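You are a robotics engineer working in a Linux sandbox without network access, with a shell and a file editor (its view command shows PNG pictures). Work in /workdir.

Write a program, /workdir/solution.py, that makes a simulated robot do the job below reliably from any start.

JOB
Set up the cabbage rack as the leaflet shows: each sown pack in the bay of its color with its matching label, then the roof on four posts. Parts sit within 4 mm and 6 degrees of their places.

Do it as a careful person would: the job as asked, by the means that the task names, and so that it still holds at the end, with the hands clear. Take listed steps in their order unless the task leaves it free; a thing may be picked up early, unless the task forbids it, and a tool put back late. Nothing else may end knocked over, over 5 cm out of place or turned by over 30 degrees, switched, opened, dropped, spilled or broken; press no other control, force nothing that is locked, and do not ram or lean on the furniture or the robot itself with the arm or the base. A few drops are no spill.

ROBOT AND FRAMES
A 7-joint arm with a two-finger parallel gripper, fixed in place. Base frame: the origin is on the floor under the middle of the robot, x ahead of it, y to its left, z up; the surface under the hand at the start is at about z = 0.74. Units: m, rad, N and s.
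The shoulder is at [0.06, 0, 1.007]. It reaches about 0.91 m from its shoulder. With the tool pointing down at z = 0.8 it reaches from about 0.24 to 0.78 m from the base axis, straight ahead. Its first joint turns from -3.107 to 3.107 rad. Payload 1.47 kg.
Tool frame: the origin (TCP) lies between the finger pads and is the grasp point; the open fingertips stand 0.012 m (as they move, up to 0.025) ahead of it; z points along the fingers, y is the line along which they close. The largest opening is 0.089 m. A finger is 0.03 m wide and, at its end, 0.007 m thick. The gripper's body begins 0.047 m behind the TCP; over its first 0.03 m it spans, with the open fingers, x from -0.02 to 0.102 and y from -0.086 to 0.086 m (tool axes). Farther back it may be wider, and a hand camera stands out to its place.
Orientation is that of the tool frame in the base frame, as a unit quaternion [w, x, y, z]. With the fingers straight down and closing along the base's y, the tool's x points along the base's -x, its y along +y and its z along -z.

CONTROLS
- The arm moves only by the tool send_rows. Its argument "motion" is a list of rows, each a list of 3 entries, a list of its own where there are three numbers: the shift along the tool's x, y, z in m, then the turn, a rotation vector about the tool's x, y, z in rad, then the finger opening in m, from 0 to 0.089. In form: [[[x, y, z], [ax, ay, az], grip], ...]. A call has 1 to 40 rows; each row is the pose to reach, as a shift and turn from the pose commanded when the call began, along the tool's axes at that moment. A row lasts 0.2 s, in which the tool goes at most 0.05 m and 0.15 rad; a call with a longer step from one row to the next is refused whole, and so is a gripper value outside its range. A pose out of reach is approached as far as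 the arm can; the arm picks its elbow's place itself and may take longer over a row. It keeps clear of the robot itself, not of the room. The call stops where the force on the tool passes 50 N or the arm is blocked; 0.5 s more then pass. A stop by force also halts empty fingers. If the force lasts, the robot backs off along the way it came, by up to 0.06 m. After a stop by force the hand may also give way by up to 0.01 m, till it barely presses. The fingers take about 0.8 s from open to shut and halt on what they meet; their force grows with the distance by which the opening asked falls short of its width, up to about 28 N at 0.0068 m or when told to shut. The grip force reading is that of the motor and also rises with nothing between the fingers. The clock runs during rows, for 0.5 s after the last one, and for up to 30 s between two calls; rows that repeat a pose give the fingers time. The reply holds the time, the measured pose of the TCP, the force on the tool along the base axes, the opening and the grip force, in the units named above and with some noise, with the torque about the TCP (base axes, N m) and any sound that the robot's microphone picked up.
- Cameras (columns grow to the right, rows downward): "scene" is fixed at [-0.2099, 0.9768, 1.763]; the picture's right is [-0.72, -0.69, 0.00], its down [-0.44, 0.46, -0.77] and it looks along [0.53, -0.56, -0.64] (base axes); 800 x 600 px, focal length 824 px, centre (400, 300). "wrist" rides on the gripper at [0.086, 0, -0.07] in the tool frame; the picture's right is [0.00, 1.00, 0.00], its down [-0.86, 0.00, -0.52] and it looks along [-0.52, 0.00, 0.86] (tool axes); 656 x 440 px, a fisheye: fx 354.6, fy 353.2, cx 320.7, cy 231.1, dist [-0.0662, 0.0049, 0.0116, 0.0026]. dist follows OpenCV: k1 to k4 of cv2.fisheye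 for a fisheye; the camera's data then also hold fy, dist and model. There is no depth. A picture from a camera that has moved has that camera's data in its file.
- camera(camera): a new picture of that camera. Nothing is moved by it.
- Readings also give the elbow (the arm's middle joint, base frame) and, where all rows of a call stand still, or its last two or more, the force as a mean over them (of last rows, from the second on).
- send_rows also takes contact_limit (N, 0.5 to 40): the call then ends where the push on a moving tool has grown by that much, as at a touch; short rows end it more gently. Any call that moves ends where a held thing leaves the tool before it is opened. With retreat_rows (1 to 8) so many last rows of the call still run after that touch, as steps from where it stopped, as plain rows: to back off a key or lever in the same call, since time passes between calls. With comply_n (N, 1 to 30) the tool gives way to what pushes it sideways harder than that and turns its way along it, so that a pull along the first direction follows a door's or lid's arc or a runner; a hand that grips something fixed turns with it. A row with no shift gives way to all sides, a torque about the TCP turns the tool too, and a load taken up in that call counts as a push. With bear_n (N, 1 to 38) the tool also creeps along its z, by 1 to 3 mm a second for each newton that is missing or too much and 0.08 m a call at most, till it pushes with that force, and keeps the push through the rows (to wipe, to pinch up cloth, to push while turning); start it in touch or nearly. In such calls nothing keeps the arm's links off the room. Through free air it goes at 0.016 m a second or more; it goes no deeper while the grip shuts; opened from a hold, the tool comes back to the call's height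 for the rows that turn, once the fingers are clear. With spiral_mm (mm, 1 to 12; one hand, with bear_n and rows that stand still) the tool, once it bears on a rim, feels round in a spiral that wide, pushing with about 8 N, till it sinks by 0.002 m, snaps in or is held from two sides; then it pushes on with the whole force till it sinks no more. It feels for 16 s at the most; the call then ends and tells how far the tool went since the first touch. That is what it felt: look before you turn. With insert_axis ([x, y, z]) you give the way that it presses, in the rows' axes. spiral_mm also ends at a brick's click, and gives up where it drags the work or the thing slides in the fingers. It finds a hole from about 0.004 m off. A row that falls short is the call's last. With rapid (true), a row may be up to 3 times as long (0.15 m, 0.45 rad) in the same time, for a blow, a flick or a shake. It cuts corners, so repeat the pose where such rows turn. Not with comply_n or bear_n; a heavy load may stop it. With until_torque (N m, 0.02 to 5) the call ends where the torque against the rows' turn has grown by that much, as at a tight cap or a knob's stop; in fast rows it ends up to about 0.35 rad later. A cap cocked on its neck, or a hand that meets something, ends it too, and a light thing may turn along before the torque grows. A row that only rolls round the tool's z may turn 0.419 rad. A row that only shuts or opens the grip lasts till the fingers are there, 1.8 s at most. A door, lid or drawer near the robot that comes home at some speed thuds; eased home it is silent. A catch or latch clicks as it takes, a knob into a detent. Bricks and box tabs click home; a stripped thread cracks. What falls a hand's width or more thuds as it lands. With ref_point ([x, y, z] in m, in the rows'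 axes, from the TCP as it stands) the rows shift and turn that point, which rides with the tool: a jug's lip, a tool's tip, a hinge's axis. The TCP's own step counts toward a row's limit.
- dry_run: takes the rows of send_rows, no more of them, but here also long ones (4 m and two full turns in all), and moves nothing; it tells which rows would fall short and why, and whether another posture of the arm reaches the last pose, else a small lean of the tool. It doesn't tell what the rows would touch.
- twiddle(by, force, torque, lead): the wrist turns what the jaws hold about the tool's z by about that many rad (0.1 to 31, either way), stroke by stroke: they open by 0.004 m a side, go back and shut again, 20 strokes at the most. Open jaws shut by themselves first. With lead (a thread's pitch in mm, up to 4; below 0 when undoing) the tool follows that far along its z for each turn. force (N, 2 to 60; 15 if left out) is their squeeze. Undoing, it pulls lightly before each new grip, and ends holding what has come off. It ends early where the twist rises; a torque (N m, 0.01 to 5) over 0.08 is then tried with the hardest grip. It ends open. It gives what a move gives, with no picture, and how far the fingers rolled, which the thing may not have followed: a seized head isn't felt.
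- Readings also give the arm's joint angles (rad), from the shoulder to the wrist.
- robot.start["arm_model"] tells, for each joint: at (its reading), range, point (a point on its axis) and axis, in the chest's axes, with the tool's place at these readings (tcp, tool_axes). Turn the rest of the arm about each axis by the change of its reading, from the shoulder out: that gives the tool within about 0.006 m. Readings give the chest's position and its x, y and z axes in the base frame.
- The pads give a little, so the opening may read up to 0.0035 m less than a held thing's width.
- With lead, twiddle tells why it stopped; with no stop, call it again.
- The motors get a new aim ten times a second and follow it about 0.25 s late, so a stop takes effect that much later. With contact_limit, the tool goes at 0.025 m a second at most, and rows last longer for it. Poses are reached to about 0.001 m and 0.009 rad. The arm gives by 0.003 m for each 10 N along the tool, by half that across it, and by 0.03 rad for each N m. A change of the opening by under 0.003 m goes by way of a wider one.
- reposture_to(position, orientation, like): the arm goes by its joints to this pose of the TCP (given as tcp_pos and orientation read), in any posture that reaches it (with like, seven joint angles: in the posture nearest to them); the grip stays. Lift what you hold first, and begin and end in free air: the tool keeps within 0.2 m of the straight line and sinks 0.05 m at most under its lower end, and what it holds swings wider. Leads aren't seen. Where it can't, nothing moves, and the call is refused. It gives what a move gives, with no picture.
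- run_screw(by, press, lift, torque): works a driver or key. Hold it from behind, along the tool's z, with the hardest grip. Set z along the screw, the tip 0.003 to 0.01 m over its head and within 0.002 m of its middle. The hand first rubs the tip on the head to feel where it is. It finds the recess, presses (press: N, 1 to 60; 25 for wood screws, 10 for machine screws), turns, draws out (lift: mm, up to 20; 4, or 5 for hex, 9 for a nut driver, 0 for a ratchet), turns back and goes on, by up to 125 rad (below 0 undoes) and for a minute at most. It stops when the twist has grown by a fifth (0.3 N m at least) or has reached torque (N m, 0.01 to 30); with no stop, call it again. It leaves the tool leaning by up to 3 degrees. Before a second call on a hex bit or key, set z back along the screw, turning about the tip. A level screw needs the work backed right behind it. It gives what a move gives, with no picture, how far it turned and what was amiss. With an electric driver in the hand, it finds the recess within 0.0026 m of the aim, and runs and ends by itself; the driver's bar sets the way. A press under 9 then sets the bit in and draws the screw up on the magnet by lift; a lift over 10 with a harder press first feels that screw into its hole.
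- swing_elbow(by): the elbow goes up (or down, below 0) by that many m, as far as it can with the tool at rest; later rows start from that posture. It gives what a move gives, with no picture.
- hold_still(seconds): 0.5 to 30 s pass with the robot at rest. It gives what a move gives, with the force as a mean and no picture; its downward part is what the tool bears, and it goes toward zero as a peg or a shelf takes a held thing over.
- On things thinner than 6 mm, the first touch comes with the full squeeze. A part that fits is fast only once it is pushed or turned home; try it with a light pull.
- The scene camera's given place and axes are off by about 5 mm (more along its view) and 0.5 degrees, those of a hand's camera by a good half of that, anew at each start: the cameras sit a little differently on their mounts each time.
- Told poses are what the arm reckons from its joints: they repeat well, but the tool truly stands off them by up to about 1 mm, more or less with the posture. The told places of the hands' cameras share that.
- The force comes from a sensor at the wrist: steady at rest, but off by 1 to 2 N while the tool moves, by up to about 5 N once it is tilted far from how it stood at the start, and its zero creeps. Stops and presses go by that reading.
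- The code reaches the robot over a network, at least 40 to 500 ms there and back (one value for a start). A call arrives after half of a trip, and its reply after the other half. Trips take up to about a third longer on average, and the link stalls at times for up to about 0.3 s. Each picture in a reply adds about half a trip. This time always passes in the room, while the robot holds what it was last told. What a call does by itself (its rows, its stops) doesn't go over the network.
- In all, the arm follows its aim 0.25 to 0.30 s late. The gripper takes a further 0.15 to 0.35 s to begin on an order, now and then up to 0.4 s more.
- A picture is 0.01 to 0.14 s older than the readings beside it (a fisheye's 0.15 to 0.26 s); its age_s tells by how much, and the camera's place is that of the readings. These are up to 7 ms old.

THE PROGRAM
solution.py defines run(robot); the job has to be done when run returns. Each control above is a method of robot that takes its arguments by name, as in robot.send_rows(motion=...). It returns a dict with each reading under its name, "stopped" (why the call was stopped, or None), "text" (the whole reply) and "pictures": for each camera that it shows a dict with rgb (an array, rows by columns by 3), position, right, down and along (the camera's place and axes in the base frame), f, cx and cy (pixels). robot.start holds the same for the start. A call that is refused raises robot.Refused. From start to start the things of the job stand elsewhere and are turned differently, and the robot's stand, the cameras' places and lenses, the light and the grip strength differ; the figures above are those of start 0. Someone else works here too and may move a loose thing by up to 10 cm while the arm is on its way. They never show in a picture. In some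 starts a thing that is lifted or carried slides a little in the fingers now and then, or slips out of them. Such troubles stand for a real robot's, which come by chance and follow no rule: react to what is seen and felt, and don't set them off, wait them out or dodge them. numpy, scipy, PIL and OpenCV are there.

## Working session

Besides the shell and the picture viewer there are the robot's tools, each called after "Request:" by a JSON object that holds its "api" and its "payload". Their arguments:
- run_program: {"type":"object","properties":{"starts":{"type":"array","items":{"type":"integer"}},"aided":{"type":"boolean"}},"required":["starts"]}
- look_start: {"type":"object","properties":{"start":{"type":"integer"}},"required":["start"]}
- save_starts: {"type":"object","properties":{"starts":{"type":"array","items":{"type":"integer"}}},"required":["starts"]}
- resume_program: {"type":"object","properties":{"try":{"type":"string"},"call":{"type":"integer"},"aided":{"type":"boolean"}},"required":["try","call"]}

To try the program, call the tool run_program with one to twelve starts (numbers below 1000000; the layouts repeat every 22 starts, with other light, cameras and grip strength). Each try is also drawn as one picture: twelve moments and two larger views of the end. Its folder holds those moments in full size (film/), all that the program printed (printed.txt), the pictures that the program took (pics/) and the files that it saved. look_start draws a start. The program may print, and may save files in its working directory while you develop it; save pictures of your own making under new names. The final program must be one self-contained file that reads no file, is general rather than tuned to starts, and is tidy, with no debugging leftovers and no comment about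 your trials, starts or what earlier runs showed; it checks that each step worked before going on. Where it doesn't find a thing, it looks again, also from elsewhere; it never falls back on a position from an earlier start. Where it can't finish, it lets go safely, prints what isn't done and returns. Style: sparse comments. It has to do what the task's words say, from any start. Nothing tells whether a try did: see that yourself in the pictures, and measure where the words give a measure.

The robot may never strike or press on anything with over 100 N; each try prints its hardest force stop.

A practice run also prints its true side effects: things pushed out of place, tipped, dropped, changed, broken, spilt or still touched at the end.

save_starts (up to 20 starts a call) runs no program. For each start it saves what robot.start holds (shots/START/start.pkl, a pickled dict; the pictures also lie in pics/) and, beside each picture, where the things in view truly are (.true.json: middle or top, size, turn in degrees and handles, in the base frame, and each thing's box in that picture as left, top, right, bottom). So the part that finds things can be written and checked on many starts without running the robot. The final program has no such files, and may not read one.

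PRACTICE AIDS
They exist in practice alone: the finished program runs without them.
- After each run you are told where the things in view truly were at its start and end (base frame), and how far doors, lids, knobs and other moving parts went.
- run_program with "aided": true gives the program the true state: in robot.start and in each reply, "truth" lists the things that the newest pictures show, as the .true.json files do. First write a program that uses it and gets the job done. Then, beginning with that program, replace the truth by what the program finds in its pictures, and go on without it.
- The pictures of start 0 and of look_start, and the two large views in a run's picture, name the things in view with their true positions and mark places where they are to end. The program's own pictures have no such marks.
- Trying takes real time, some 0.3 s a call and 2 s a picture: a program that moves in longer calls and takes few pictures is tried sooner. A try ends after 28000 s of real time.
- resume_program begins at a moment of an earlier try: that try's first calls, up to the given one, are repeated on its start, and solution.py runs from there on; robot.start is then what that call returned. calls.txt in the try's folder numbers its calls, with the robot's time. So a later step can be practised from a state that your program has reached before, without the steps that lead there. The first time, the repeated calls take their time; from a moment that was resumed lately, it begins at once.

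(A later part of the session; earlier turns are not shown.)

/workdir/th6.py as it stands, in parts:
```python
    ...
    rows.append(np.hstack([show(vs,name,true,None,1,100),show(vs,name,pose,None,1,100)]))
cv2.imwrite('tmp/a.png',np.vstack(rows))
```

Request:
{"api": "run_program", "payload": {"starts": [166,167,168,169,170,171,172,173,174,175,176,177]}}

```text
start 166: the program ran to its end; ended at 595 s after 310 calls; force stops 0; side effects: none; picture: runs/045_start166/film.png
truly, at the start (base frame, m): rack base middle [0.538, 0.074, 0.76], turned -95.0 degrees; green cell pack middle [0.62, 0.44, 0.769], turned -93.0 degrees; green stake label middle [0.397, -0.26, 0.796], turned -91.0 degrees; red cell pack middle [0.412, 0.604, 0.769], turned 62.0 degrees; red stake label middle [0.398, -0.164, 0.796], turned -91.0 degrees; yellow cell pack middle [0.326, 0.39, 0.769], turned 11.0 degrees; yellow stake label middle [0.396, -0.292, 0.796], turned -91.0 degrees; blue cell pack middle [0.594, 0.343, 0.769], turned -70.0 degrees; blue stake label middle [0.395, -0.196, 0.796], turned -91.0 degrees; purple cell pack middle [0.471, 0.433, 0.769], turned -10.0 degrees; purple stake label middle [0.395, -0.227, 0.796], turned -91.0 degrees; roof post middle [0.712, -0.159, 0.849], turned -106.0 degrees; roof post middle [0.699, -0.205, 0.849], turned -106.0 degrees; roof post middle [0.686, -0.252, 0.849], turned -106.0 degrees; roof post middle [0.672, -0.298, 0.849], turned -106.0 degrees; rack roof middle [0.35, 0.062, 0.757], turned -91.0 degrees
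truly, at the end (base frame, m): rack base middle [0.538, 0.074, 0.76], turned -95.0 degrees; green cell pack middle [0.548, 0.19, 0.779], turned -94.0 degrees; green stake label middle [0.591, 0.189, 0.822], turned -94.0 degrees; red cell pack middle [0.542, 0.131, 0.779], turned -95.0 degrees; red stake label middle [0.586, 0.127, 0.822], turned -95.0 degrees; yellow cell pack middle [0.539, 0.073, 0.779], turned -95.0 degrees; blue cell pack middle [0.531, 0.015, 0.779], turned -96.0 degrees; purple cell pack middle [0.528, -0.042, 0.779], turned -95.0 degrees; roof post middle [0.576, -0.085, 0.853], turned -95.0 degrees; roof post middle [0.602, 0.226, 0.853], turned 11.0 degrees; roof post middle [0.498, 0.234, 0.853], turned -35.0 degrees; roof post middle [0.472, -0.077, 0.853], turned -95.0 degrees; rack roof middle [0.538, 0.074, 0.952], turned -95.0 degrees; leaflet middle [0.814, 0.13, 0.873], turned -84.0 degrees
The cabbage rack is set up.

start 167: the program ran to its end; ended at 614 s after 309 calls; force stops 0; side effects: none; picture: runs/045_start167/film.png
truly, at the start (base frame, m): rack base middle [0.546, 0.042, 0.76], turned -96.0 degrees; green cell pack middle [0.505, 0.369, 0.769], turned -92.0 degrees; green stake label middle [0.355, -0.303, 0.796], turned -91.0 degrees; red cell pack middle [0.348, 0.276, 0.769], turned -74.0 degrees; red stake label middle [0.357, -0.207, 0.796], turned -91.0 degrees; yellow cell pack middle [0.641, 0.481, 0.769], turned -95.0 degrees; yellow stake label middle [0.354, -0.335, 0.796], turned -91.0 degrees; blue cell pack middle [0.545, 0.286, 0.769], turned 102.0 degrees; blue stake label middle [0.354, -0.239, 0.796], turned -91.0 degrees; purple cell pack middle [0.35, 0.433,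 0.769], turned 76.0 degrees; purple stake label middle [0.353, -0.271, 0.796], turned -91.0 degrees; roof post middle [0.594, -0.24, 0.849], turned -118.0 degrees; roof post middle [0.571, -0.283, 0.849], turned -118.0 degrees; roof post middle [0.548, -0.325, 0.849], turned -118.0 degrees; roof post middle [0.525, -0.367, 0.849], turned -118.0 degrees; rack roof middle [0.343, 0.038, 0.757], turned -89.0 degrees
truly, at the end (base frame, m): rack base middle [0.546, 0.042, 0.76], turned -96.0 degrees; green cell pack middle [0.559, 0.158, 0.779], turned -95.0 degrees; red cell pack middle [0.552, 0.1, 0.779], turned -96.0 degrees; yellow cell pack middle [0.548, 0.043, 0.779], turned -95.0 degrees; blue cell pack middle [0.541, -0.017, 0.779], turned -96.0 degrees; purple cell pack middle [0.536, -0.074, 0.779], turned -94.0 degrees; roof post middle [0.582, -0.118, 0.853], turned -110.0 degrees; roof post middle [0.613, 0.192, 0.853], turned -6.0 degrees; roof post middle [0.51, 0.202, 0.853], turned -36.0 degrees; roof post middle [0.479, -0.108, 0.853], turned -96.0 degrees; rack roof middle [0.547, 0.042, 0.952], turned -96.0 degrees; leaflet middle [0.821, 0.082, 0.873], turned -86.0 degrees
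The cabbage rack is set up.

start 168: the program ran to its end; ended at 689 s after 348 calls; force stops 0; side effects: none; picture: runs/045_start168/film.png
truly, at the start (base frame, m): rack base middle [0.617, 0.144, 0.76], turned -102.0 degrees; green cell pack middle [0.726, 0.54, 0.769], turned -89.0 degrees; green stake label middle [0.404, -0.197, 0.796], turned -96.0 degrees; red cell pack middle [0.454, 0.385, 0.769], turned -89.0 degrees; red stake label middle [0.414, -0.102, 0.796], turned -96.0 degrees; yellow cell pack middle [0.508, 0.5, 0.769], turned 17.0 degrees; yellow stake label middle [0.401, -0.229, 0.796], turned -96.0 degrees; blue cell pack middle [0.637, 0.435, 0.769], turned 29.0 degrees; blue stake label middle [0.408, -0.133, 0.796], turned -96.0 degrees; purple cell pack middle [0.384, 0.508, 0.769], turned 149.0 degrees; purple stake label middle [0.405, -0.165, 0.796], turned -96.0 degrees; roof post middle [0.618, -0.105, 0.849], turned -113.0 degrees; roof post middle [0.6, -0.149, 0.849], turned -113.0 degrees; roof post middle [0.581, -0.193, 0.849], turned -113.0 degrees; roof post middle [0.562, -0.237, 0.849], turned -113.0 degrees; rack roof middle [0.416, 0.153, 0.757], turned -93.0 degrees
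truly, at the end (base frame, m): rack base middle [0.617, 0.144, 0.76], turned -102.0 degrees; green cell pack middle [0.641, 0.26, 0.779], turned -102.0 degrees; red cell pack middle [0.629, 0.202, 0.779], turned -101.0 degrees; yellow cell pack middle [0.617, 0.145, 0.779], turned -102.0 degrees; blue cell pack middle [0.606, 0.086, 0.779], turned -102.0 degrees; purple cell pack middle [0.593, 0.032, 0.779], turned -102.0 degrees; roof post middle [0.534, 0.002, 0.853], turned -101.0 degrees; roof post middle [0.597, 0.307, 0.853], turned -87.0 degrees; roof post middle [0.636, -0.019, 0.853], turned -117.0 degrees; roof post middle [0.699, 0.286, 0.853], turned -87.0 degrees; rack roof middle [0.618, 0.144, 0.952], turned -102.0 degrees; leaflet middle [0.846, 0.186, 0.873], turned -91.0 degrees
The cabbage rack is set up.

start 169: the program ran to its end; ended at 681 s after 324 calls; force stops 0; side effects: none; picture: runs/045_start169/film.png
truly, at the start (base frame, m): rack base middle [0.437, 0.401, 0.76], turned -46.0 degrees; green cell pack middle [0.254, 0.587, 0.769], turned -62.0 degrees; green stake label middle [0.568, 0.069, 0.796], turned -68.0 degrees; red cell pack middle [0.13, 0.424, 0.769], turned 120.0 degrees; red stake label middle [0.531, 0.158, 0.796], turned -68.0 degrees; yellow cell pack middle [0.091, 0.619, 0.769], turned -13.0 degrees; yellow stake label middle [0.58, 0.04, 0.796], turned -68.0 degrees; blue cell pack middle [0.139, 0.8, 0.769], turned -68.0 degrees; blue stake label middle [0.541, 0.128, 0.796], turned -68.0 degrees; purple cell pack middle [0.044, 0.505, 0.769], turned -125.0 degrees; purple stake label middle [0.553, 0.098, 0.796], turned -68.0 degrees; roof post middle [0.617, 0.198, 0.849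], turned -41.0 degrees; roof post middle [0.654, 0.166, 0.849], turned -41.0 degrees; roof post middle [0.69, 0.135, 0.849], turned -41.0 degrees; roof post middle [0.727, 0.104, 0.849], turned -41.0 degrees; rack roof middle [0.309, 0.273, 0.757], turned -51.0 degrees
truly, at the end (base frame, m): rack base middle [0.437, 0.401, 0.76], turned -46.0 degrees; green cell pack middle [0.358, 0.484, 0.779], turned -46.0 degrees; green stake label middle [0.388, 0.512, 0.822], turned -46.0 degrees; red cell pack middle [0.398, 0.443, 0.779], turned -46.0 degrees; yellow cell pack middle [0.438, 0.403, 0.779], turned -46.0 degrees; yellow stake label middle [0.469, 0.432, 0.822], turned -46.0 degrees; blue cell pack middle [0.479, 0.36, 0.779], turned -47.0 degrees; blue stake label middle [0.511, 0.389, 0.822], turned -46.0 degrees; purple cell pack middle [0.518, 0.316, 0.779], turned -46.0 degrees; purple stake label middle [0.55, 0.346, 0.822], turned -46.0 degrees; roof post middle [0.366, 0.549, 0.853], turned 0.0 degrees; roof post middle [0.583, 0.325, 0.853], turned -31.0 degrees; roof post middle [0.291, 0.477, 0.853], turned 14.0 degrees; roof post middle [0.508, 0.253, 0.853], turned -16.0 degrees; rack roof middle [0.437, 0.402, 0.952], turned -46.0 degrees; leaflet middle [0.533, 0.632, 0.873], turned -52.0 degrees
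The cabbage rack is set up.

start 170: the program ran to its end; ended at 576 s after 315 calls; force stops 0; side effects: none; picture: runs/045_start170/film.png
truly, at the start (base frame, m): rack base middle [0.545, 0.187, 0.76], turned -89.0 degrees; green cell pack middle [0.508, 0.581, 0.769], turned -104.0 degrees; green stake label middle [0.348, -0.115, 0.796], turned -87.0 degrees; red cell pack middle [0.351, 0.437, 0.769], turned -100.0 degrees; red stake label middle [0.343, -0.019, 0.796], turned -87.0 degrees; yellow cell pack middle [0.54, 0.719, 0.769], turned -77.0 degrees; yellow stake label middle [0.349, -0.147, 0.796], turned -87.0 degrees; blue cell pack middle [0.591, 0.439, 0.769], turned -87.0 degrees; blue stake label middle [0.342, -0.051, 0.796], turned -87.0 degrees; purple cell pack middle [0.348, 0.605, 0.769], turned 26.0 degrees; purple stake label middle [0.344, -0.083, 0.796], turned -87.0 degrees; roof post middle [0.557, -0.05, 0.849], turned -83.0 degrees; roof post middle [0.563, -0.098, 0.849], turned -83.0 degrees; roof post middle [0.568, -0.146, 0.849], turned -83.0 degrees; roof post middle [0.574, -0.193, 0.849], turned -83.0 degrees; rack roof middle [0.363, 0.203, 0.757], turned -85.0 degrees
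truly, at the end (base frame, m): rack base middle [0.545, 0.187, 0.76], turned -89.0 degrees; green cell pack middle [0.543, 0.304, 0.779], turned -88.0 degrees; green stake label middle [0.586, 0.307, 0.822], turned -89.0 degrees; red cell pack middle [0.543, 0.246, 0.779], turned -90.0 degrees; yellow cell pack middle [0.546, 0.187, 0.779], turned -89.0 degrees; yellow stake label middle [0.589, 0.189, 0.822], turned -89.0 degrees; blue cell pack middle [0.545, 0.13, 0.779], turned -90.0 degrees; blue stake label middle [0.589, 0.13, 0.822], turned -90.0 degrees; purple cell pack middle [0.546, 0.072, 0.779], turned -88.0 degrees; purple stake label middle [0.589, 0.074, 0.822], turned -89.0 degrees; roof post middle [0.594, 0.344, 0.853], turned -29.0 degrees; roof post middle [0.599, 0.032, 0.853], turned -59.0 degrees; roof post middle [0.489, 0.342, 0.853], turned -29.0 degrees; roof post middle [0.495, 0.03, 0.853], turned -59.0 degrees; rack roof middle [0.545, 0.188, 0.952], turned -89.0 degrees; leaflet middle [0.788, 0.108, 0.873], turned -84.0 degrees
The cabbage rack is set up.

start 171: the program ran to its end; ended at 699 s after 338 calls; force stops 0; side effects: none; picture: runs/045_start171/film.png
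truly, at the start (base frame, m): rack base middle [0.662, 0.159, 0.76], turned -92.0 degrees; green cell pack middle [0.694, 0.498, 0.769], turned -88.0 degrees; green stake label middle [0.579, -0.163, 0.796], turned -90.0 degrees; red cell pack middle [0.433, 0.384, 0.769], turned -87.0 degrees; red stake label middle [0.58, -0.067, 0.796], turned -90.0 degrees; yellow cell pack middle [0.596, 0.609, 0.769], turned -109.0 degrees; yellow stake label middle [0.579, -0.195, 0.796], turned -90.0 degrees; blue cell pack middle [0.722, 0.417, 0.769], turned -110.0 degrees; blue stake label middle [0.577, -0.099, 0.796], turned -90.0 degrees; purple cell pack middle [0.457, 0.503, 0.769], turned -137.0 degrees; purple stake label middle [0.577, -0.131, 0.796], turned -90.0 degrees; roof post middle [0.671, -0.107, 0.849], turned -74.0 degrees; roof post middle [0.684, -0.153, 0.849], turned -74.0 degrees; roof post middle [0.698, -0.199, 0.849], turned -74.0 degrees; roof post middle [0.711, -0.245, 0.849], turned -74.0 degrees; rack roof middle [0.461, 0.165, 0.757], turned -92.0 degrees
truly, at the end (base frame, m): rack base middle [0.662, 0.159, 0.76], turned -92.0 degrees; green cell pack middle [0.665, 0.276, 0.779], turned -92.0 degrees; red cell pack middle [0.664, 0.216, 0.779], turned -93.0 degrees; yellow cell pack middle [0.662, 0.159, 0.779], turned -92.0 degrees; blue cell pack middle [0.66, 0.1, 0.779], turned -92.0 degrees; blue stake label middle [0.703, 0.097, 0.822], turned -92.0 degrees; purple cell pack middle [0.658, 0.042, 0.779], turned -92.0 degrees; purple stake label middle [0.702, 0.04, 0.822], turned -92.0 degrees; roof post middle [0.719, 0.313, 0.853], turned -30.0 degrees; roof post middle [0.708, 0.001, 0.853], turned -62.0 degrees;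 roof post middle [0.615, 0.316, 0.853], turned -28.0 degrees; roof post middle [0.604, 0.004, 0.853], turned -60.0 degrees; rack roof middle [0.662, 0.158, 0.952], turned -92.0 degrees
The cabbage rack is set up.

start 172: the program ran to its end; ended at 610 s after 310 calls; force stops 0; side effects: none; picture: runs/045_start172/film.png
truly, at the start (base frame, m): rack base middle [0.609, 0.192, 0.76], turned -77.0 degrees; green cell pack middle [0.664, 0.538, 0.769], turned -79.0 degrees; green stake label middle [0.436, -0.145, 0.796], turned -92.0 degrees; red cell pack middle [0.41, 0.422, 0.769], turned -60.0 degrees; red stake label middle [0.44, -0.049, 0.796], turned -92.0 degrees; yellow cell pack middle [0.51, 0.644, 0.769], turned -31.0 degrees; yellow stake label middle [0.435, -0.177, 0.796], turned -92.0 degrees; blue cell pack middle [0.613, 0.459, 0.769], turned -80.0 degrees; blue stake label middle [0.436, -0.081, 0.796], turned -92.0 degrees; purple cell pack middle [0.407, 0.563, 0.769], turned 171.0 degrees; purple stake label middle [0.435, -0.113, 0.796], turned -92.0 degrees; roof post middle [0.633, -0.09, 0.849], turned -113.0 degrees; roof post middle [0.614, -0.134, 0.849], turned -113.0 degrees; roof post middle [0.595, -0.178, 0.849], turned -113.0 degrees; roof post middle [0.576, -0.222, 0.849], turned -113.0 degrees; rack roof middle [0.398, 0.178, 0.757], turned -88.0 degrees
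truly, at the end (base frame, m): rack base middle [0.61, 0.192, 0.76], turned -77.0 degrees; green cell pack middle [0.584, 0.305, 0.779], turned -76.0 degrees; red cell pack middle [0.596, 0.247, 0.779], turned -77.0 degrees; yellow cell pack middle [0.61, 0.192, 0.779], turned -77.0 degrees; blue cell pack middle [0.623, 0.135, 0.779], turned -76.0 degrees; purple cell pack middle [0.636, 0.079, 0.779], turned -76.0 degrees; roof post middle [0.594, 0.028, 0.853], turned -106.0 degrees; roof post middle [0.523, 0.332, 0.853], turned -77.0 degrees; roof post middle [0.695, 0.051, 0.853], turned -108.0 degrees; roof post middle [0.625, 0.355, 0.853], turned -77.0 degrees; rack roof middle [0.61, 0.191, 0.952], turned -77.0 degrees; leaflet middle [0.856, 0.204, 0.873], turned -93.0 degrees
The cabbage rack is set up.

start 173: the program ran to its end; ended at 701 s after 322 calls; force stops 0; side effects: none; picture: runs/045_start173/film.png
truly, at the start (base frame, m): rack base middle [0.612, 0.099, 0.76], turned -90.0 degrees; green cell pack middle [0.609, 0.409, 0.769], turned -97.0 degrees; green stake label middle [0.493, -0.27, 0.796], turned -91.0 degrees; red cell pack middle [0.452, 0.329, 0.769], turned 74.0 degrees; red stake label middle [0.494, -0.174, 0.796], turned -91.0 degrees; yellow cell pack middle [0.593, 0.541, 0.769], turned 114.0 degrees; yellow stake label middle [0.493, -0.302, 0.796], turned -91.0 degrees; blue cell pack middle [0.597, 0.342, 0.769], turned 91.0 degrees; blue stake label middle [0.491, -0.206, 0.796], turned -91.0 degrees; purple cell pack middle [0.414, 0.505, 0.769], turned 11.0 degrees; purple stake label middle [0.491, -0.238, 0.796], turned -91.0 degrees; roof post middle [0.619, -0.2, 0.849], turned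 -104.0 degrees; roof post middle [0.608, -0.247, 0.849], turned -104.0 degrees; roof post middle [0.596, -0.294, 0.849], turned -104.0 degrees; roof post middle [0.584, -0.34, 0.849], turned -104.0 degrees; rack roof middle [0.431, 0.087, 0.757], turned -94.0 degrees
truly, at the end (base frame, m): rack base middle [0.612, 0.099, 0.76], turned -90.0 degrees; green cell pack middle [0.611, 0.215, 0.779], turned -90.0 degrees; green stake label middle [0.655, 0.214, 0.822], turned -92.0 degrees; red cell pack middle [0.612, 0.158, 0.779], turned -90.0 degrees; yellow cell pack middle [0.611, 0.1, 0.779], turned -90.0 degrees; blue cell pack middle [0.611, 0.04, 0.779], turned -90.0 degrees; purple cell pack middle [0.611, -0.018, 0.779], turned -90.0 degrees; roof post middle [0.664, 0.254, 0.853], turned -44.0 degrees; roof post middle [0.663, -0.058, 0.853], turned -75.0 degrees; roof post middle [0.56, 0.255, 0.853], turned -30.0 degrees; roof post middle [0.559, -0.057, 0.853], turned -75.0 degrees; rack roof middle [0.613, 0.098, 0.952], turned -90.0 degrees; leaflet middle [0.828, 0.184, 0.873], turned -95.0 degrees
The cabbage rack is set up.

start 174: the program ran to its end; ended at 563 s after 303 calls; force stops 0; side effects: none; picture: runs/045_start174/film.png
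truly, at the start (base frame, m): rack base middle [0.574, -0.003, 0.76], turned -90.0 degrees; green cell pack middle [0.562, 0.333, 0.769], turned -89.0 degrees; green stake label middle [0.435, -0.301, 0.796], turned -80.0 degrees; red cell pack middle [0.354, 0.312, 0.769], turned 62.0 degrees; red stake label middle [0.418, -0.206, 0.796], turned -80.0 degrees; yellow cell pack middle [0.452, 0.454, 0.769], turned 23.0 degrees; yellow stake label middle [0.44, -0.332, 0.796], turned -80.0 degrees; blue cell pack middle [0.642, 0.244, 0.769], turned -63.0 degrees; blue stake label middle [0.421, -0.238, 0.796], turned -80.0 degrees; purple cell pack middle [0.686, 0.412, 0.769], turned 9.0 degrees; purple stake label middle [0.426, -0.269, 0.796], turned -80.0 degrees; roof post middle [0.606, -0.223, 0.849], turned -82.0 degrees; roof post middle [0.613, -0.27, 0.849], turned -82.0 degrees; roof post middle [0.62, -0.318, 0.849], turned -82.0 degrees; roof post middle [0.627, -0.365, 0.849], turned -82.0 degrees; rack roof middle [0.369, 0.039, 0.757], turned -88.0 degrees
truly, at the end (base frame, m): rack base middle [0.574, -0.003, 0.76], turned -90.0 degrees; green cell pack middle [0.574, 0.112, 0.779], turned -91.0 degrees; blue cell pack middle [0.574, -0.06, 0.779], turned -90.0 degrees; purple cell pack middle [0.575, -0.118, 0.779], turned -89.0 degrees; roof post middle [0.625, 0.153, 0.853], turned -44.0 degrees; roof post middle [0.625, -0.159, 0.853], turned -76.0 degrees; roof post middle [0.521, 0.153, 0.853], turned -31.0 degrees; roof post middle [0.521, -0.159, 0.853], turned -60.0 degrees; rack roof middle [0.574, -0.003, 0.952], turned -90.0 degrees; leaflet middle [0.792, -0.054, 0.873], turned -94.0 degrees
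The cabbage rack is set up.

start 175: the program ran to its end; ended at 595 s after 324 calls; force stops 0; side effects: none; picture: runs/045_start175/film.png
truly, at the start (base frame, m): rack base middle [0.546, 0.075, 0.76], turned -86.0 degrees; green cell pack middle [0.597, 0.578, 0.769], turned -103.0 degrees; green stake label middle [0.351, -0.259, 0.796], turned -88.0 degrees; red cell pack middle [0.346, 0.328, 0.769], turned -76.0 degrees; red stake label middle [0.348, -0.163, 0.796], turned -88.0 degrees; yellow cell pack middle [0.57, 0.448, 0.769], turned 158.0 degrees; yellow stake label middle [0.352, -0.291, 0.796], turned -88.0 degrees; blue cell pack middle [0.592, 0.335, 0.769], turned -90.0 degrees; blue stake label middle [0.346, -0.195, 0.796], turned -88.0 degrees; purple cell pack middle [0.399, 0.447, 0.769], turned -93.0 degrees; purple stake label middle [0.347, -0.227, 0.796], turned -88.0 degrees; roof post middle [0.506, -0.19, 0.849], turned -58.0 degrees; roof post middle [0.531, -0.231, 0.849], turned -58.0 degrees; roof post middle [0.556, -0.272, 0.849], turned -58.0 degrees; roof post middle [0.581, -0.313, 0.849], turned -58.0 degrees; rack roof middle [0.351, 0.083, 0.757], turned -86.0 degrees
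truly, at the end (base frame, m): rack base middle [0.546, 0.075, 0.76], turned -86.0 degrees; green cell pack middle [0.539, 0.19, 0.779], turned -85.0 degrees; green stake label middle [0.582, 0.195, 0.822], turned -86.0 degrees; red cell pack middle [0.541, 0.131, 0.779], turned -86.0 degrees; red stake label middle [0.584, 0.135, 0.822], turned -86.0 degrees; yellow cell pack middle [0.546, 0.075, 0.779], turned -85.0 degrees; blue cell pack middle [0.551, 0.015, 0.779], turned -86.0 degrees; purple cell pack middle [0.555, -0.041, 0.779], turned -84.0 degrees; roof post middle [0.586, 0.234, 0.853], turned -13.0 degrees; roof post middle [0.61, -0.077, 0.853], turned -41.0 degrees; roof post middle [0.482, 0.226, 0.853], turned 2.0 degrees; roof post middle [0.506, -0.085, 0.853], turned -41.0 degrees; rack roof middle [0.546, 0.076, 0.952], turned -85.0 degrees; leaflet middle [0.775, 0.127, 0.873], turned -92.0 degrees
The cabbage rack is set up.

start 176: the program ran to its end; ended at 668 s after 327 calls; force stops 0; side effects: none; picture: runs/045_start176/film.png
truly, at the start (base frame, m): rack base middle [0.547, 0.089, 0.76], turned -95.0 degrees; green cell pack middle [0.6, 0.431, 0.769], turned 80.0 degrees; green stake label middle [0.403, -0.245, 0.796], turned -119.0 degrees; red cell pack middle [0.388, 0.521, 0.769], turned 84.0 degrees; red stake label middle [0.45, -0.161, 0.796], turned -119.0 degrees; yellow cell pack middle [0.659, 0.564, 0.769], turned 53.0 degrees; yellow stake label middle [0.387, -0.273, 0.796], turned -119.0 degrees; blue cell pack middle [0.582, 0.323, 0.769], turned -81.0 degrees; blue stake label middle [0.432, -0.188, 0.796], turned -119.0 degrees; purple cell pack middle [0.427, 0.364, 0.769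], turned 177.0 degrees; purple stake label middle [0.416, -0.215, 0.796], turned -119.0 degrees; roof post middle [0.624, -0.166, 0.849], turned -68.0 degrees; roof post middle [0.642, -0.211, 0.849], turned -68.0 degrees; roof post middle [0.66, -0.255, 0.849], turned -68.0 degrees; roof post middle [0.678, -0.299, 0.849], turned -68.0 degrees; rack roof middle [0.347, 0.102, 0.757], turned -90.0 degrees
truly, at the end (base frame, m): rack base middle [0.547, 0.089, 0.76], turned -95.0 degrees; green cell pack middle [0.557, 0.204, 0.779], turned -95.0 degrees; red cell pack middle [0.554, 0.147, 0.779], turned -95.0 degrees; yellow cell pack middle [0.549, 0.089, 0.779], turned -95.0 degrees; blue cell pack middle [0.541, 0.031, 0.779], turned -95.0 degrees; purple cell pack middle [0.535, -0.027, 0.779], turned -95.0 degrees; purple stake label middle [0.578, -0.029, 0.822], turned -95.0 degrees; roof post middle [0.613, 0.239, 0.853], turned -20.0 degrees; roof post middle [0.584, -0.072, 0.853], turned -51.0 degrees; roof post middle [0.509, 0.249, 0.853], turned -20.0 degrees; roof post middle [0.48, -0.062, 0.853], turned -50.0 degrees; rack roof middle [0.548, 0.088, 0.952], turned -95.0 degrees; leaflet middle [0.798, 0.129, 0.873], turned -92.0 degrees
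The cabbage rack is set up.

start 177: the program ran to its end; ended at 739 s after 357 calls; force stops 0; side effects: none; picture: runs/045_start177/film.png
truly, at the start (base frame, m): rack base middle [0.615, 0.179, 0.76], turned -85.0 degrees; green cell pack middle [0.636, 0.527, 0.769], turned 107.0 degrees; green stake label middle [0.45, -0.135, 0.796], turned -57.0 degrees; red cell pack middle [0.493, 0.448, 0.769], turned -134.0 degrees; red stake label middle [0.397, -0.055, 0.796], turned -57.0 degrees; yellow cell pack middle [0.67, 0.635, 0.769], turned -91.0 degrees; yellow stake label middle [0.467, -0.162, 0.796], turned -57.0 degrees; blue cell pack middle [0.632, 0.442, 0.769], turned -89.0 degrees; blue stake label middle [0.412, -0.083, 0.796], turned -57.0 degrees; purple cell pack middle [0.425, 0.623, 0.769], turned 22.0 degrees; purple stake label middle [0.43, -0.11, 0.796], turned -57.0 degrees; roof post middle [0.624, -0.078, 0.849], turned -73.0 degrees; roof post middle [0.638, -0.124, 0.849], turned -73.0 degrees; roof post middle [0.652, -0.17, 0.849], turned -73.0 degrees; roof post middle [0.666, -0.216, 0.849], turned -73.0 degrees; rack roof middle [0.407, 0.18, 0.757], turned -94.0 degrees
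truly, at the end (base frame, m): rack base middle [0.615, 0.179, 0.76], turned -85.0 degrees; green cell pack middle [0.603, 0.294, 0.779], turned -84.0 degrees; red cell pack middle [0.61, 0.238, 0.779], turned -85.0 degrees; yellow cell pack middle [0.617, 0.18, 0.779], turned -84.0 degrees; blue cell pack middle [0.622, 0.12, 0.779], turned -85.0 degrees; blue stake label middle [0.665, 0.123, 0.822], turned -85.0 degrees; purple cell pack middle [0.627, 0.064, 0.779], turned -84.0 degrees; purple stake label middle [0.67, 0.07, 0.822], turned -84.0 degrees; roof post middle [0.652, 0.339, 0.853], turned -40.0 degrees; roof post middle [0.681, 0.028, 0.853], turned -54.0 degrees; roof post middle [0.549, 0.33, 0.853], turned -25.0 degrees; roof post middle [0.578, 0.019, 0.853], turned -55.0 degrees; rack roof middle [0.616, 0.179, 0.952], turned -85.0 degrees; leaflet middle [0.822, 0.148, 0.873], turned -90.0 degrees
The cabbage rack is set up.
```

```bash
cd /workdir; cp -r src old/src_045; cp solution.py old/solution_045.py; ls runs/045_start166/pics | tail -16; ls runs/045_start166; tail -28 runs/045_start166/calls.txt | cut -c1-150
```

```text
320_wrist.json
320_wrist.png
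329_wrist.json
329_wrist.png
331_wrist.json
331_wrist.png
333_wrist.json
333_wrist.png
336_wrist.json
336_wrist.png
340_wrist.json
340_wrist.png
344_wrist.json
344_wrist.png
353_wrist.json
353_wrist.png
calls.txt
film
film.png
pics
printed.txt
solution.py
283 552.8 s send_rows
284 555.5 s send_rows
285 557.6 s send_rows
286 557.7 s camera
287 559.5 s send_rows
288 559.6 s camera
289 561.9 s send_rows
290 562.0 s camera
291 564.8 s send_rows
292 567.3 s send_rows
293 567.4 s camera
294 568.8 s send_rows
295 570.7 s send_rows
296 570.8 s camera
297 572.8 s send_rows
298 574.6 s send_rows
299 578.5 s send_rows
300 578.6 s camera
301 580.2 s send_rows
302 581.4 s send_rows
303 582.7 s send_rows
304 585.2 s send_rows
305 586.2 s send_rows
306 588.9 s send_rows
307 590.6 s send_rows
308 592.4 s send_rows
309 592.5 s camera
310 594.5 s send_rows
```

```bash
cd /workdir && cat > sheet.py <<'E'
import sys,glob,json,cv2,numpy as np
run=sys.argv[1]; ims=[]
for d in sorted(glob.glob('runs/%s_start*'%run)):
    pics=sorted(glob.glob(d+'/pics/*_wrist.png'))
    # the slanted look of the inspection: 5th from last as a rule
    im=cv2.imread(pics[-int(sys.argv[2]) if len(sys.argv)>2 else -5]); h,w=im.shape[:2]
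    im=cv2.resize(im[70:370,130:530],(440,330),interpolation=cv2.INTER_CUBIC)
    cv2.putText(im,d.split('start')[1],(5,22),0,.7,(0,255,255),2); ims.append(im)
while len(ims)%4: ims.append(0*ims[0])
cv2.imwrite('tmp/a.png',np.vstack([np.hstack(ims[i:i+4]) for i in range(0,len(ims),4)]))
E
python sheet.py 045
```

```text
(no output)
```

View /workdir/tmp/a.png

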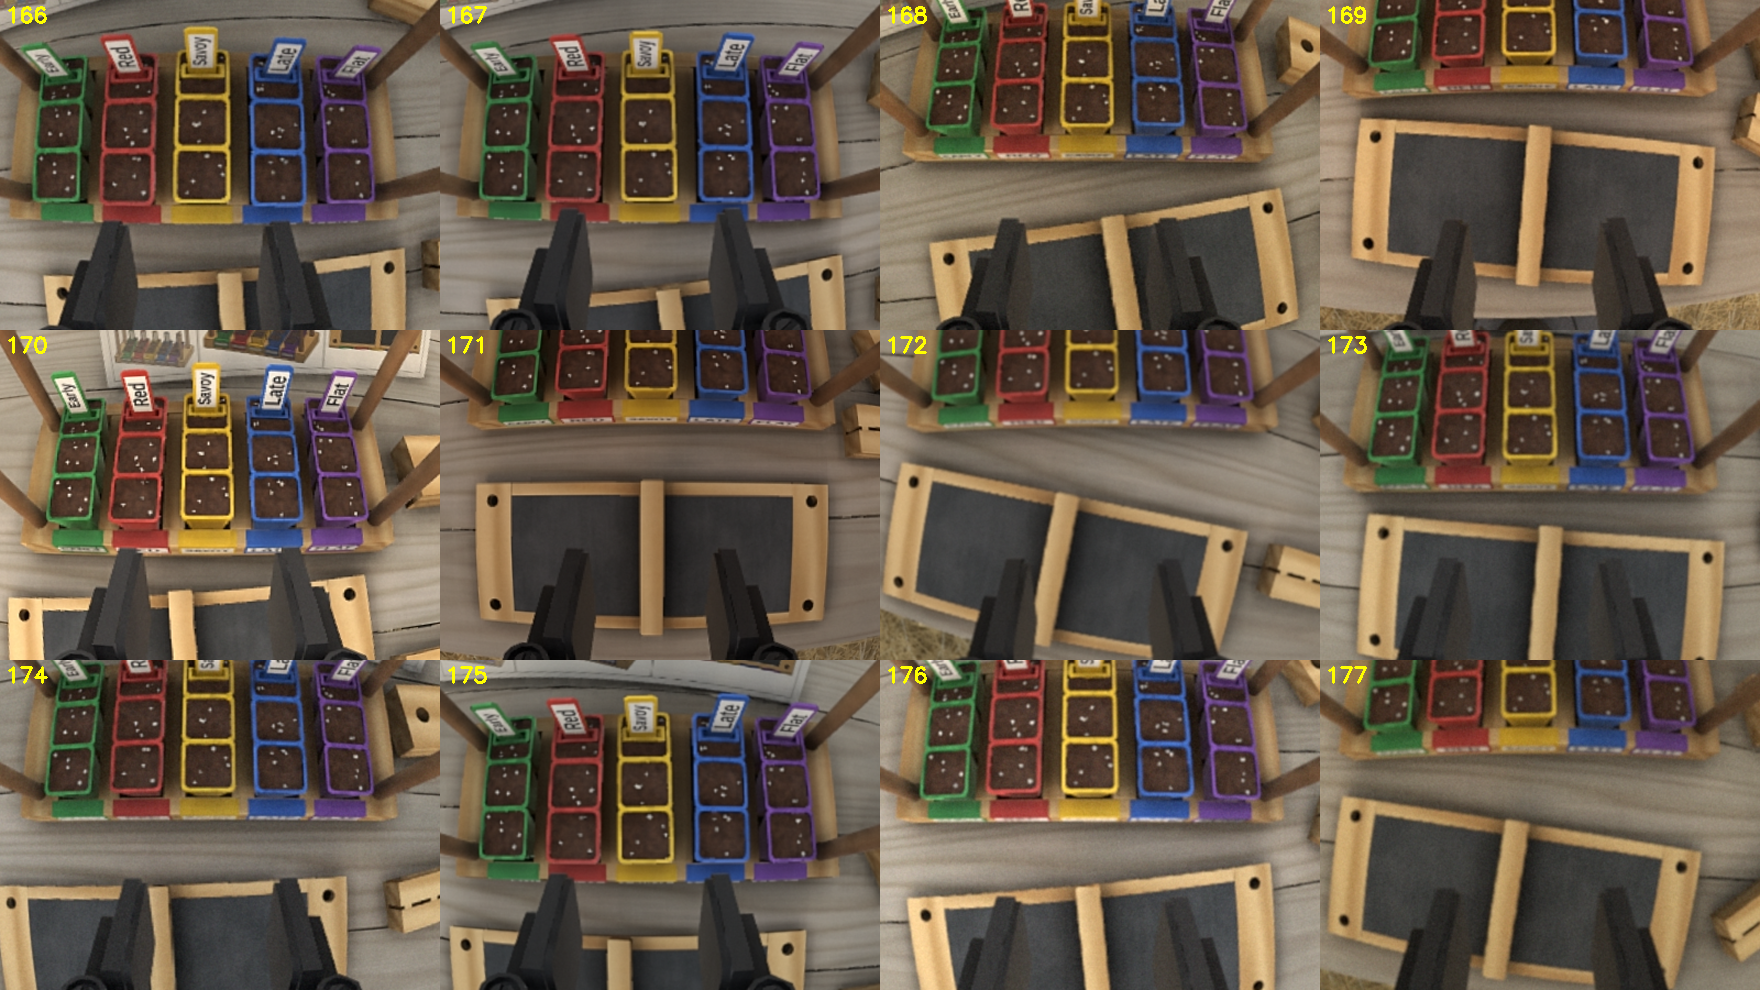

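```bash
cd /workdir && sed -i 's/im\[70:370,130:530\],(440,330)/im[0:250,110:540],(440,256)/' sheet.py && python sheet.py 045; for s in $(seq 166 177); do echo -n "$s: "; grep -c -i -E 'thud|left the tool' runs/045_start$s/calls.txt runs/045_start$s/printed.txt | tr '\n' ' '; echo; done | cut -c1-120; head -c 600 runs/045_start177/printed.txt
```

```text
166: runs/045_start166/calls.txt:0 runs/045_start166/printed.txt:0 
167: runs/045_start167/calls.txt:0 runs/045_start167/printed.txt:0 
168: runs/045_start168/calls.txt:0 runs/045_start168/printed.txt:0 
169: runs/045_start169/calls.txt:0 runs/045_start169/printed.txt:0 
170: runs/045_start170/calls.txt:0 runs/045_start170/printed.txt:0 
171: runs/045_start171/calls.txt:0 runs/045_start171/printed.txt:0 
172: runs/045_start172/calls.txt:0 runs/045_start172/printed.txt:0 
173: runs/045_start173/calls.txt:0 runs/045_start173/printed.txt:0 
174: runs/045_start174/calls.txt:0 runs/045_start174/printed.txt:0 
175: runs/045_start175/calls.txt:0 runs/045_start175/printed.txt:0 
176: runs/045_start176/calls.txt:0 runs/045_start176/printed.txt:0 
177: runs/045_start177/calls.txt:0 runs/045_start177/printed.txt:0 
The cabbage rack is set up.
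```

View /workdir/tmp/a.png

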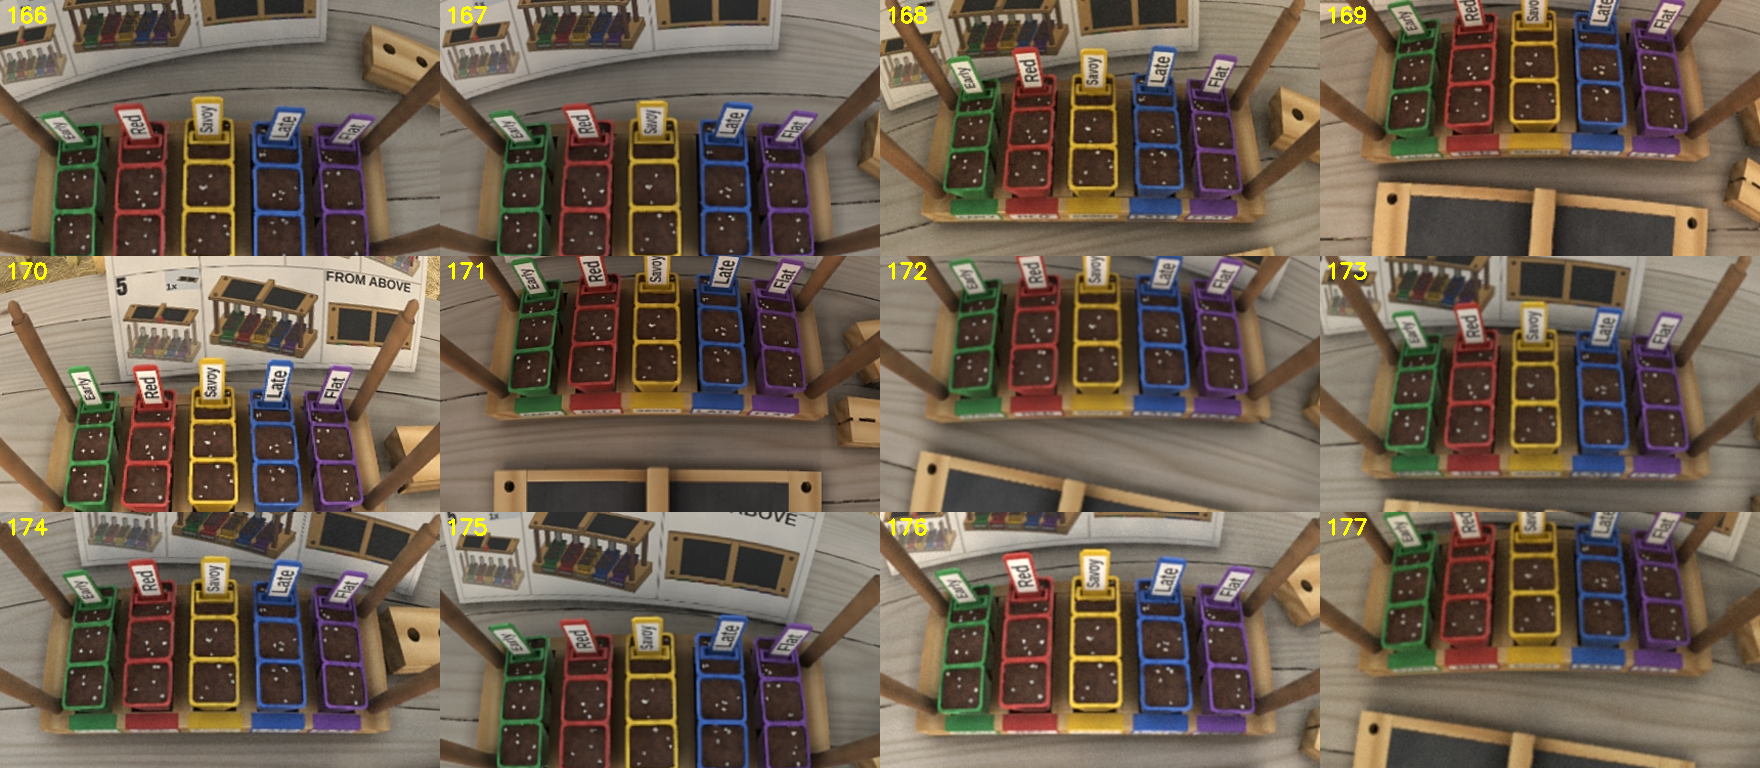

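```bash
cd /workdir && cat > meas.py <<'E'
import numpy as np
D={166:("538 74 -95","548 190 -94;542 131 -95;539 73 -95;531 15 -96;528 -42 -95","576 -85;602 226;498 234;472 -77","538 74 -95"),
167:("546 42 -96","559 158 -95;552 100 -96;548 43 -95;541 -17 -96;536 -74 -94","582 -118;613 192;510 202;479 -108","547 42 -96"),
168:("617 144 -102","641 260 -102;629 202 -101;617 145 -102;606 86 -102;593 32 -102","534 2;597 307;636 -19;699 286","618 144 -102"),
169:("437 401 -46","358 484 -46;398 443 -46;438 403 -46;479 360 -47;518 316 -46","366 549;583 325;291 477;508 253","437 402 -46"),
170:("545 187 -89","543 304 -88;543 246 -90;546 187 -89;545 130 -90;546 72 -88","594 344;599 32;489 342;495 30","545 188 -89"),
171:("662 159 -92","665 276 -92;664 216 -93;662 159 -92;660 100 -92;658 42 -92","719 313;708 1;615 316;604 4","662 158 -92"),
172:("610 192 -77","584 305 -76;596 247 -77;610 192 -77;623 135 -76;636 79 -76","594 28;523 332;695 51;625 355","610 191 -77"),
173:("612 99 -90","611 215 -90;612 158 -90;611 100 -90;611 40 -90;611 -18 -90","664 254;663 -58;560 255;559 -57","613 98 -90"),
174:("574 -3 -90","574 112 -91;574 -60 -90;575 -118 -89","625 153;625 -159;521 153;521 -159","574 -3 -90"),
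175:("546 75 -86","539 190 -85;541 131 -86;546 75 -85;551 15 -86;555 -41 -84","586 234;610 -77;482 226;506 -85","546 76 -85"),
176:("547 89 -95","557 204 -95;554 147 -95;549 89 -95;541 31 -95;535 -27 -95","613 239;584 -72;509 249;480 -62","548 88 -95"),
177:("615 179 -85","603 294 -84;610 238 -85;617 180 -84;622 120 -85;627 64 -84","652 339;681 28;549 330;578 19","616 179 -85")}
P=lambda s:np.array([r.split() for r in s.split(';')],float)
for k,(r,p,q,f) in D.items():
    r=P(r)[0]; a=np.radians(r[2]); R=np.array([[np.cos(a),-np.sin(a)],[np.sin(a),np.cos(a)]])
    p,q,f=P(p),P(q),P(f); lp=(p[:,:2]-r[:2])@R; lq=(q-r[:2])@R
    print(k,'pack %.1f mm %d deg'%(np.hypot(lp[:,0]-58*np.round(lp[:,0]/58),lp[:,1]).max(),abs(p[:,2]-r[2]).max()),'post %.1f'%np.hypot(*(abs(lq)-(156,52)).T).max(),'roof %.1f mm %d deg'%(np.hypot(*(f[0,:2]-r[:2])),abs(f[0,2]-r[2])))
E
python meas.py; grep -n -E '^(BAY_PITCH|HOLES)|BAY_PITCH.* = ' src/p0_parts.py; for s in $(seq 166 177); do echo "$s hold_still at: $(grep hold_still runs/045_start$s/calls.txt | cut -d' ' -f1 | tr '\n' ' ') scene pics: $(ls runs/045_start$s/pics | grep -c 'scene.png') reposture: $(grep -c reposture runs/045_start$s/calls.txt)"; done
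```

```text
166 pack 2.3 mm 1 deg post 1.8 roof 0.0 mm 0 deg
167 pack 2.2 mm 2 deg post 1.1 roof 1.0 mm 0 deg
168 pack 2.5 mm 1 deg post 1.6 roof 1.0 mm 0 deg
169 pack 2.2 mm 1 deg post 0.3 roof 1.0 mm 0 deg
170 pack 1.4 mm 1 deg post 1.3 roof 1.0 mm 0 deg
171 pack 1.5 mm 1 deg post 1.1 roof 1.0 mm 0 deg
172 pack 1.8 mm 1 deg post 1.3 roof 1.0 mm 0 deg
173 pack 1.4 mm 0 deg post 1.4 roof 1.4 mm 0 deg
174 pack 1.4 mm 1 deg post 1.0 roof 0.0 mm 0 deg
175 pack 2.3 mm 2 deg post 1.6 roof 1.0 mm 1 deg
176 pack 2.0 mm 0 deg post 1.6 roof 1.4 mm 0 deg
177 pack 2.3 mm 1 deg post 1.2 roof 1.0 mm 0 deg
25:RACK_SIZE, BAY_PITCH, RACK_FLOOR, BLOCK_FLOOR = (0.35, 0.15, 0.04), 0.058, 0.01, 0.006
26:HOLES = [(-0.156, 0.052), (0.156, 0.052), (-0.156, -0.052), (0.156, -0.052)]
166 hold_still at:  scene pics: 1 reposture: 1
167 hold_still at:  scene pics: 1 reposture: 2
168 hold_still at:  scene pics: 1 reposture: 2
169 hold_still at:  scene pics: 1 reposture: 1
170 hold_still at:  scene pics: 1 reposture: 4
171 hold_still at: 25  scene pics: 1 reposture: 0
172 hold_still at:  scene pics: 1 reposture: 1
173 hold_still at:  scene pics: 7 reposture: 1
174 hold_still at:  scene pics: 1 reposture: 1
175 hold_still at:  scene pics: 1 reposture: 2
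176 hold_still at:  scene pics: 1 reposture: 1
177 hold_still at:  scene pics: 7 reposture: 3
```

```bash
cd /workdir && sed -n '17,50p' runs/045_start171/calls.txt | awk '{printf "%s:%s(%s) ",$1,$4,$2}'; echo; ls runs/045_start171/pics/*wrist.png | sed -n '9,20p' | xargs -n1 basename | tr '\n' ' '; for s in 173 177; do echo; ls runs/045_start$s/pics/*scene.png | xargs -n1 basename | tr '\n' ' '; done
python - <<'E'
import glob,cv2,numpy as np
ims=[cv2.resize(cv2.imread(p),(437,293)) for p in sorted(glob.glob('runs/045_start171/pics/*wrist.png'))[9:17]]
for s in (173,177):
    ims+=[cv2.resize(cv2.imread(p)[40:500,60:746],(437,293)) for p in sorted(glob.glob('runs/045_start%d/pics/*scene.png'%s))[2::2]]+[0*ims[0]]
cv2.imwrite('tmp/a.png',np.vstack([np.hstack(ims[i:i+4]) for i in range(0,len(ims),4)]))
E
```

```text
17:send_rows(46.8) 18:camera(47.0) 19:send_rows(48.7) 20:send_rows(51.2) 21:camera(51.5) 22:send_rows(53.7) 23:send_rows(55.7) 24:send_rows(57.8) 25:hold_still(59.1) 26:send_rows(60.8) 27:camera(61.0) 28:send_rows(63.7) 29:send_rows(66.7) 30:camera(67.0) 31:send_rows(69.3) 32:send_rows(72.5) 33:camera(72.8) 34:send_rows(74.7) 35:camera(75.0) 36:send_rows(76.6) 37:send_rows(79.1) 38:camera(79.4) 39:send_rows(81.7) 40:send_rows(83.7) 41:send_rows(86.9) 42:camera(87.2) 43:send_rows(88.9) 44:send_rows(90.3) 45:send_rows(93.1) 46:send_rows(94.5) 47:send_rows(97.4) 48:send_rows(99.4) 49:send_rows(101.8) 50:camera(102.1) 
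025_wrist.png 028_wrist.png 036_wrist.png 040_wrist.png 044_wrist.png 046_wrist.png 050_wrist.png 055_wrist.png 065_wrist.png 069_wrist.png 072_wrist.png 078_wrist.png 
000_scene.png 206_scene.png 208_scene.png 212_scene.png 214_scene.png 218_scene.png 220_scene.png 
000_scene.png 237_scene.png 239_scene.png 243_scene.png 245_scene.png 249_scene.png 251_scene.png 
```

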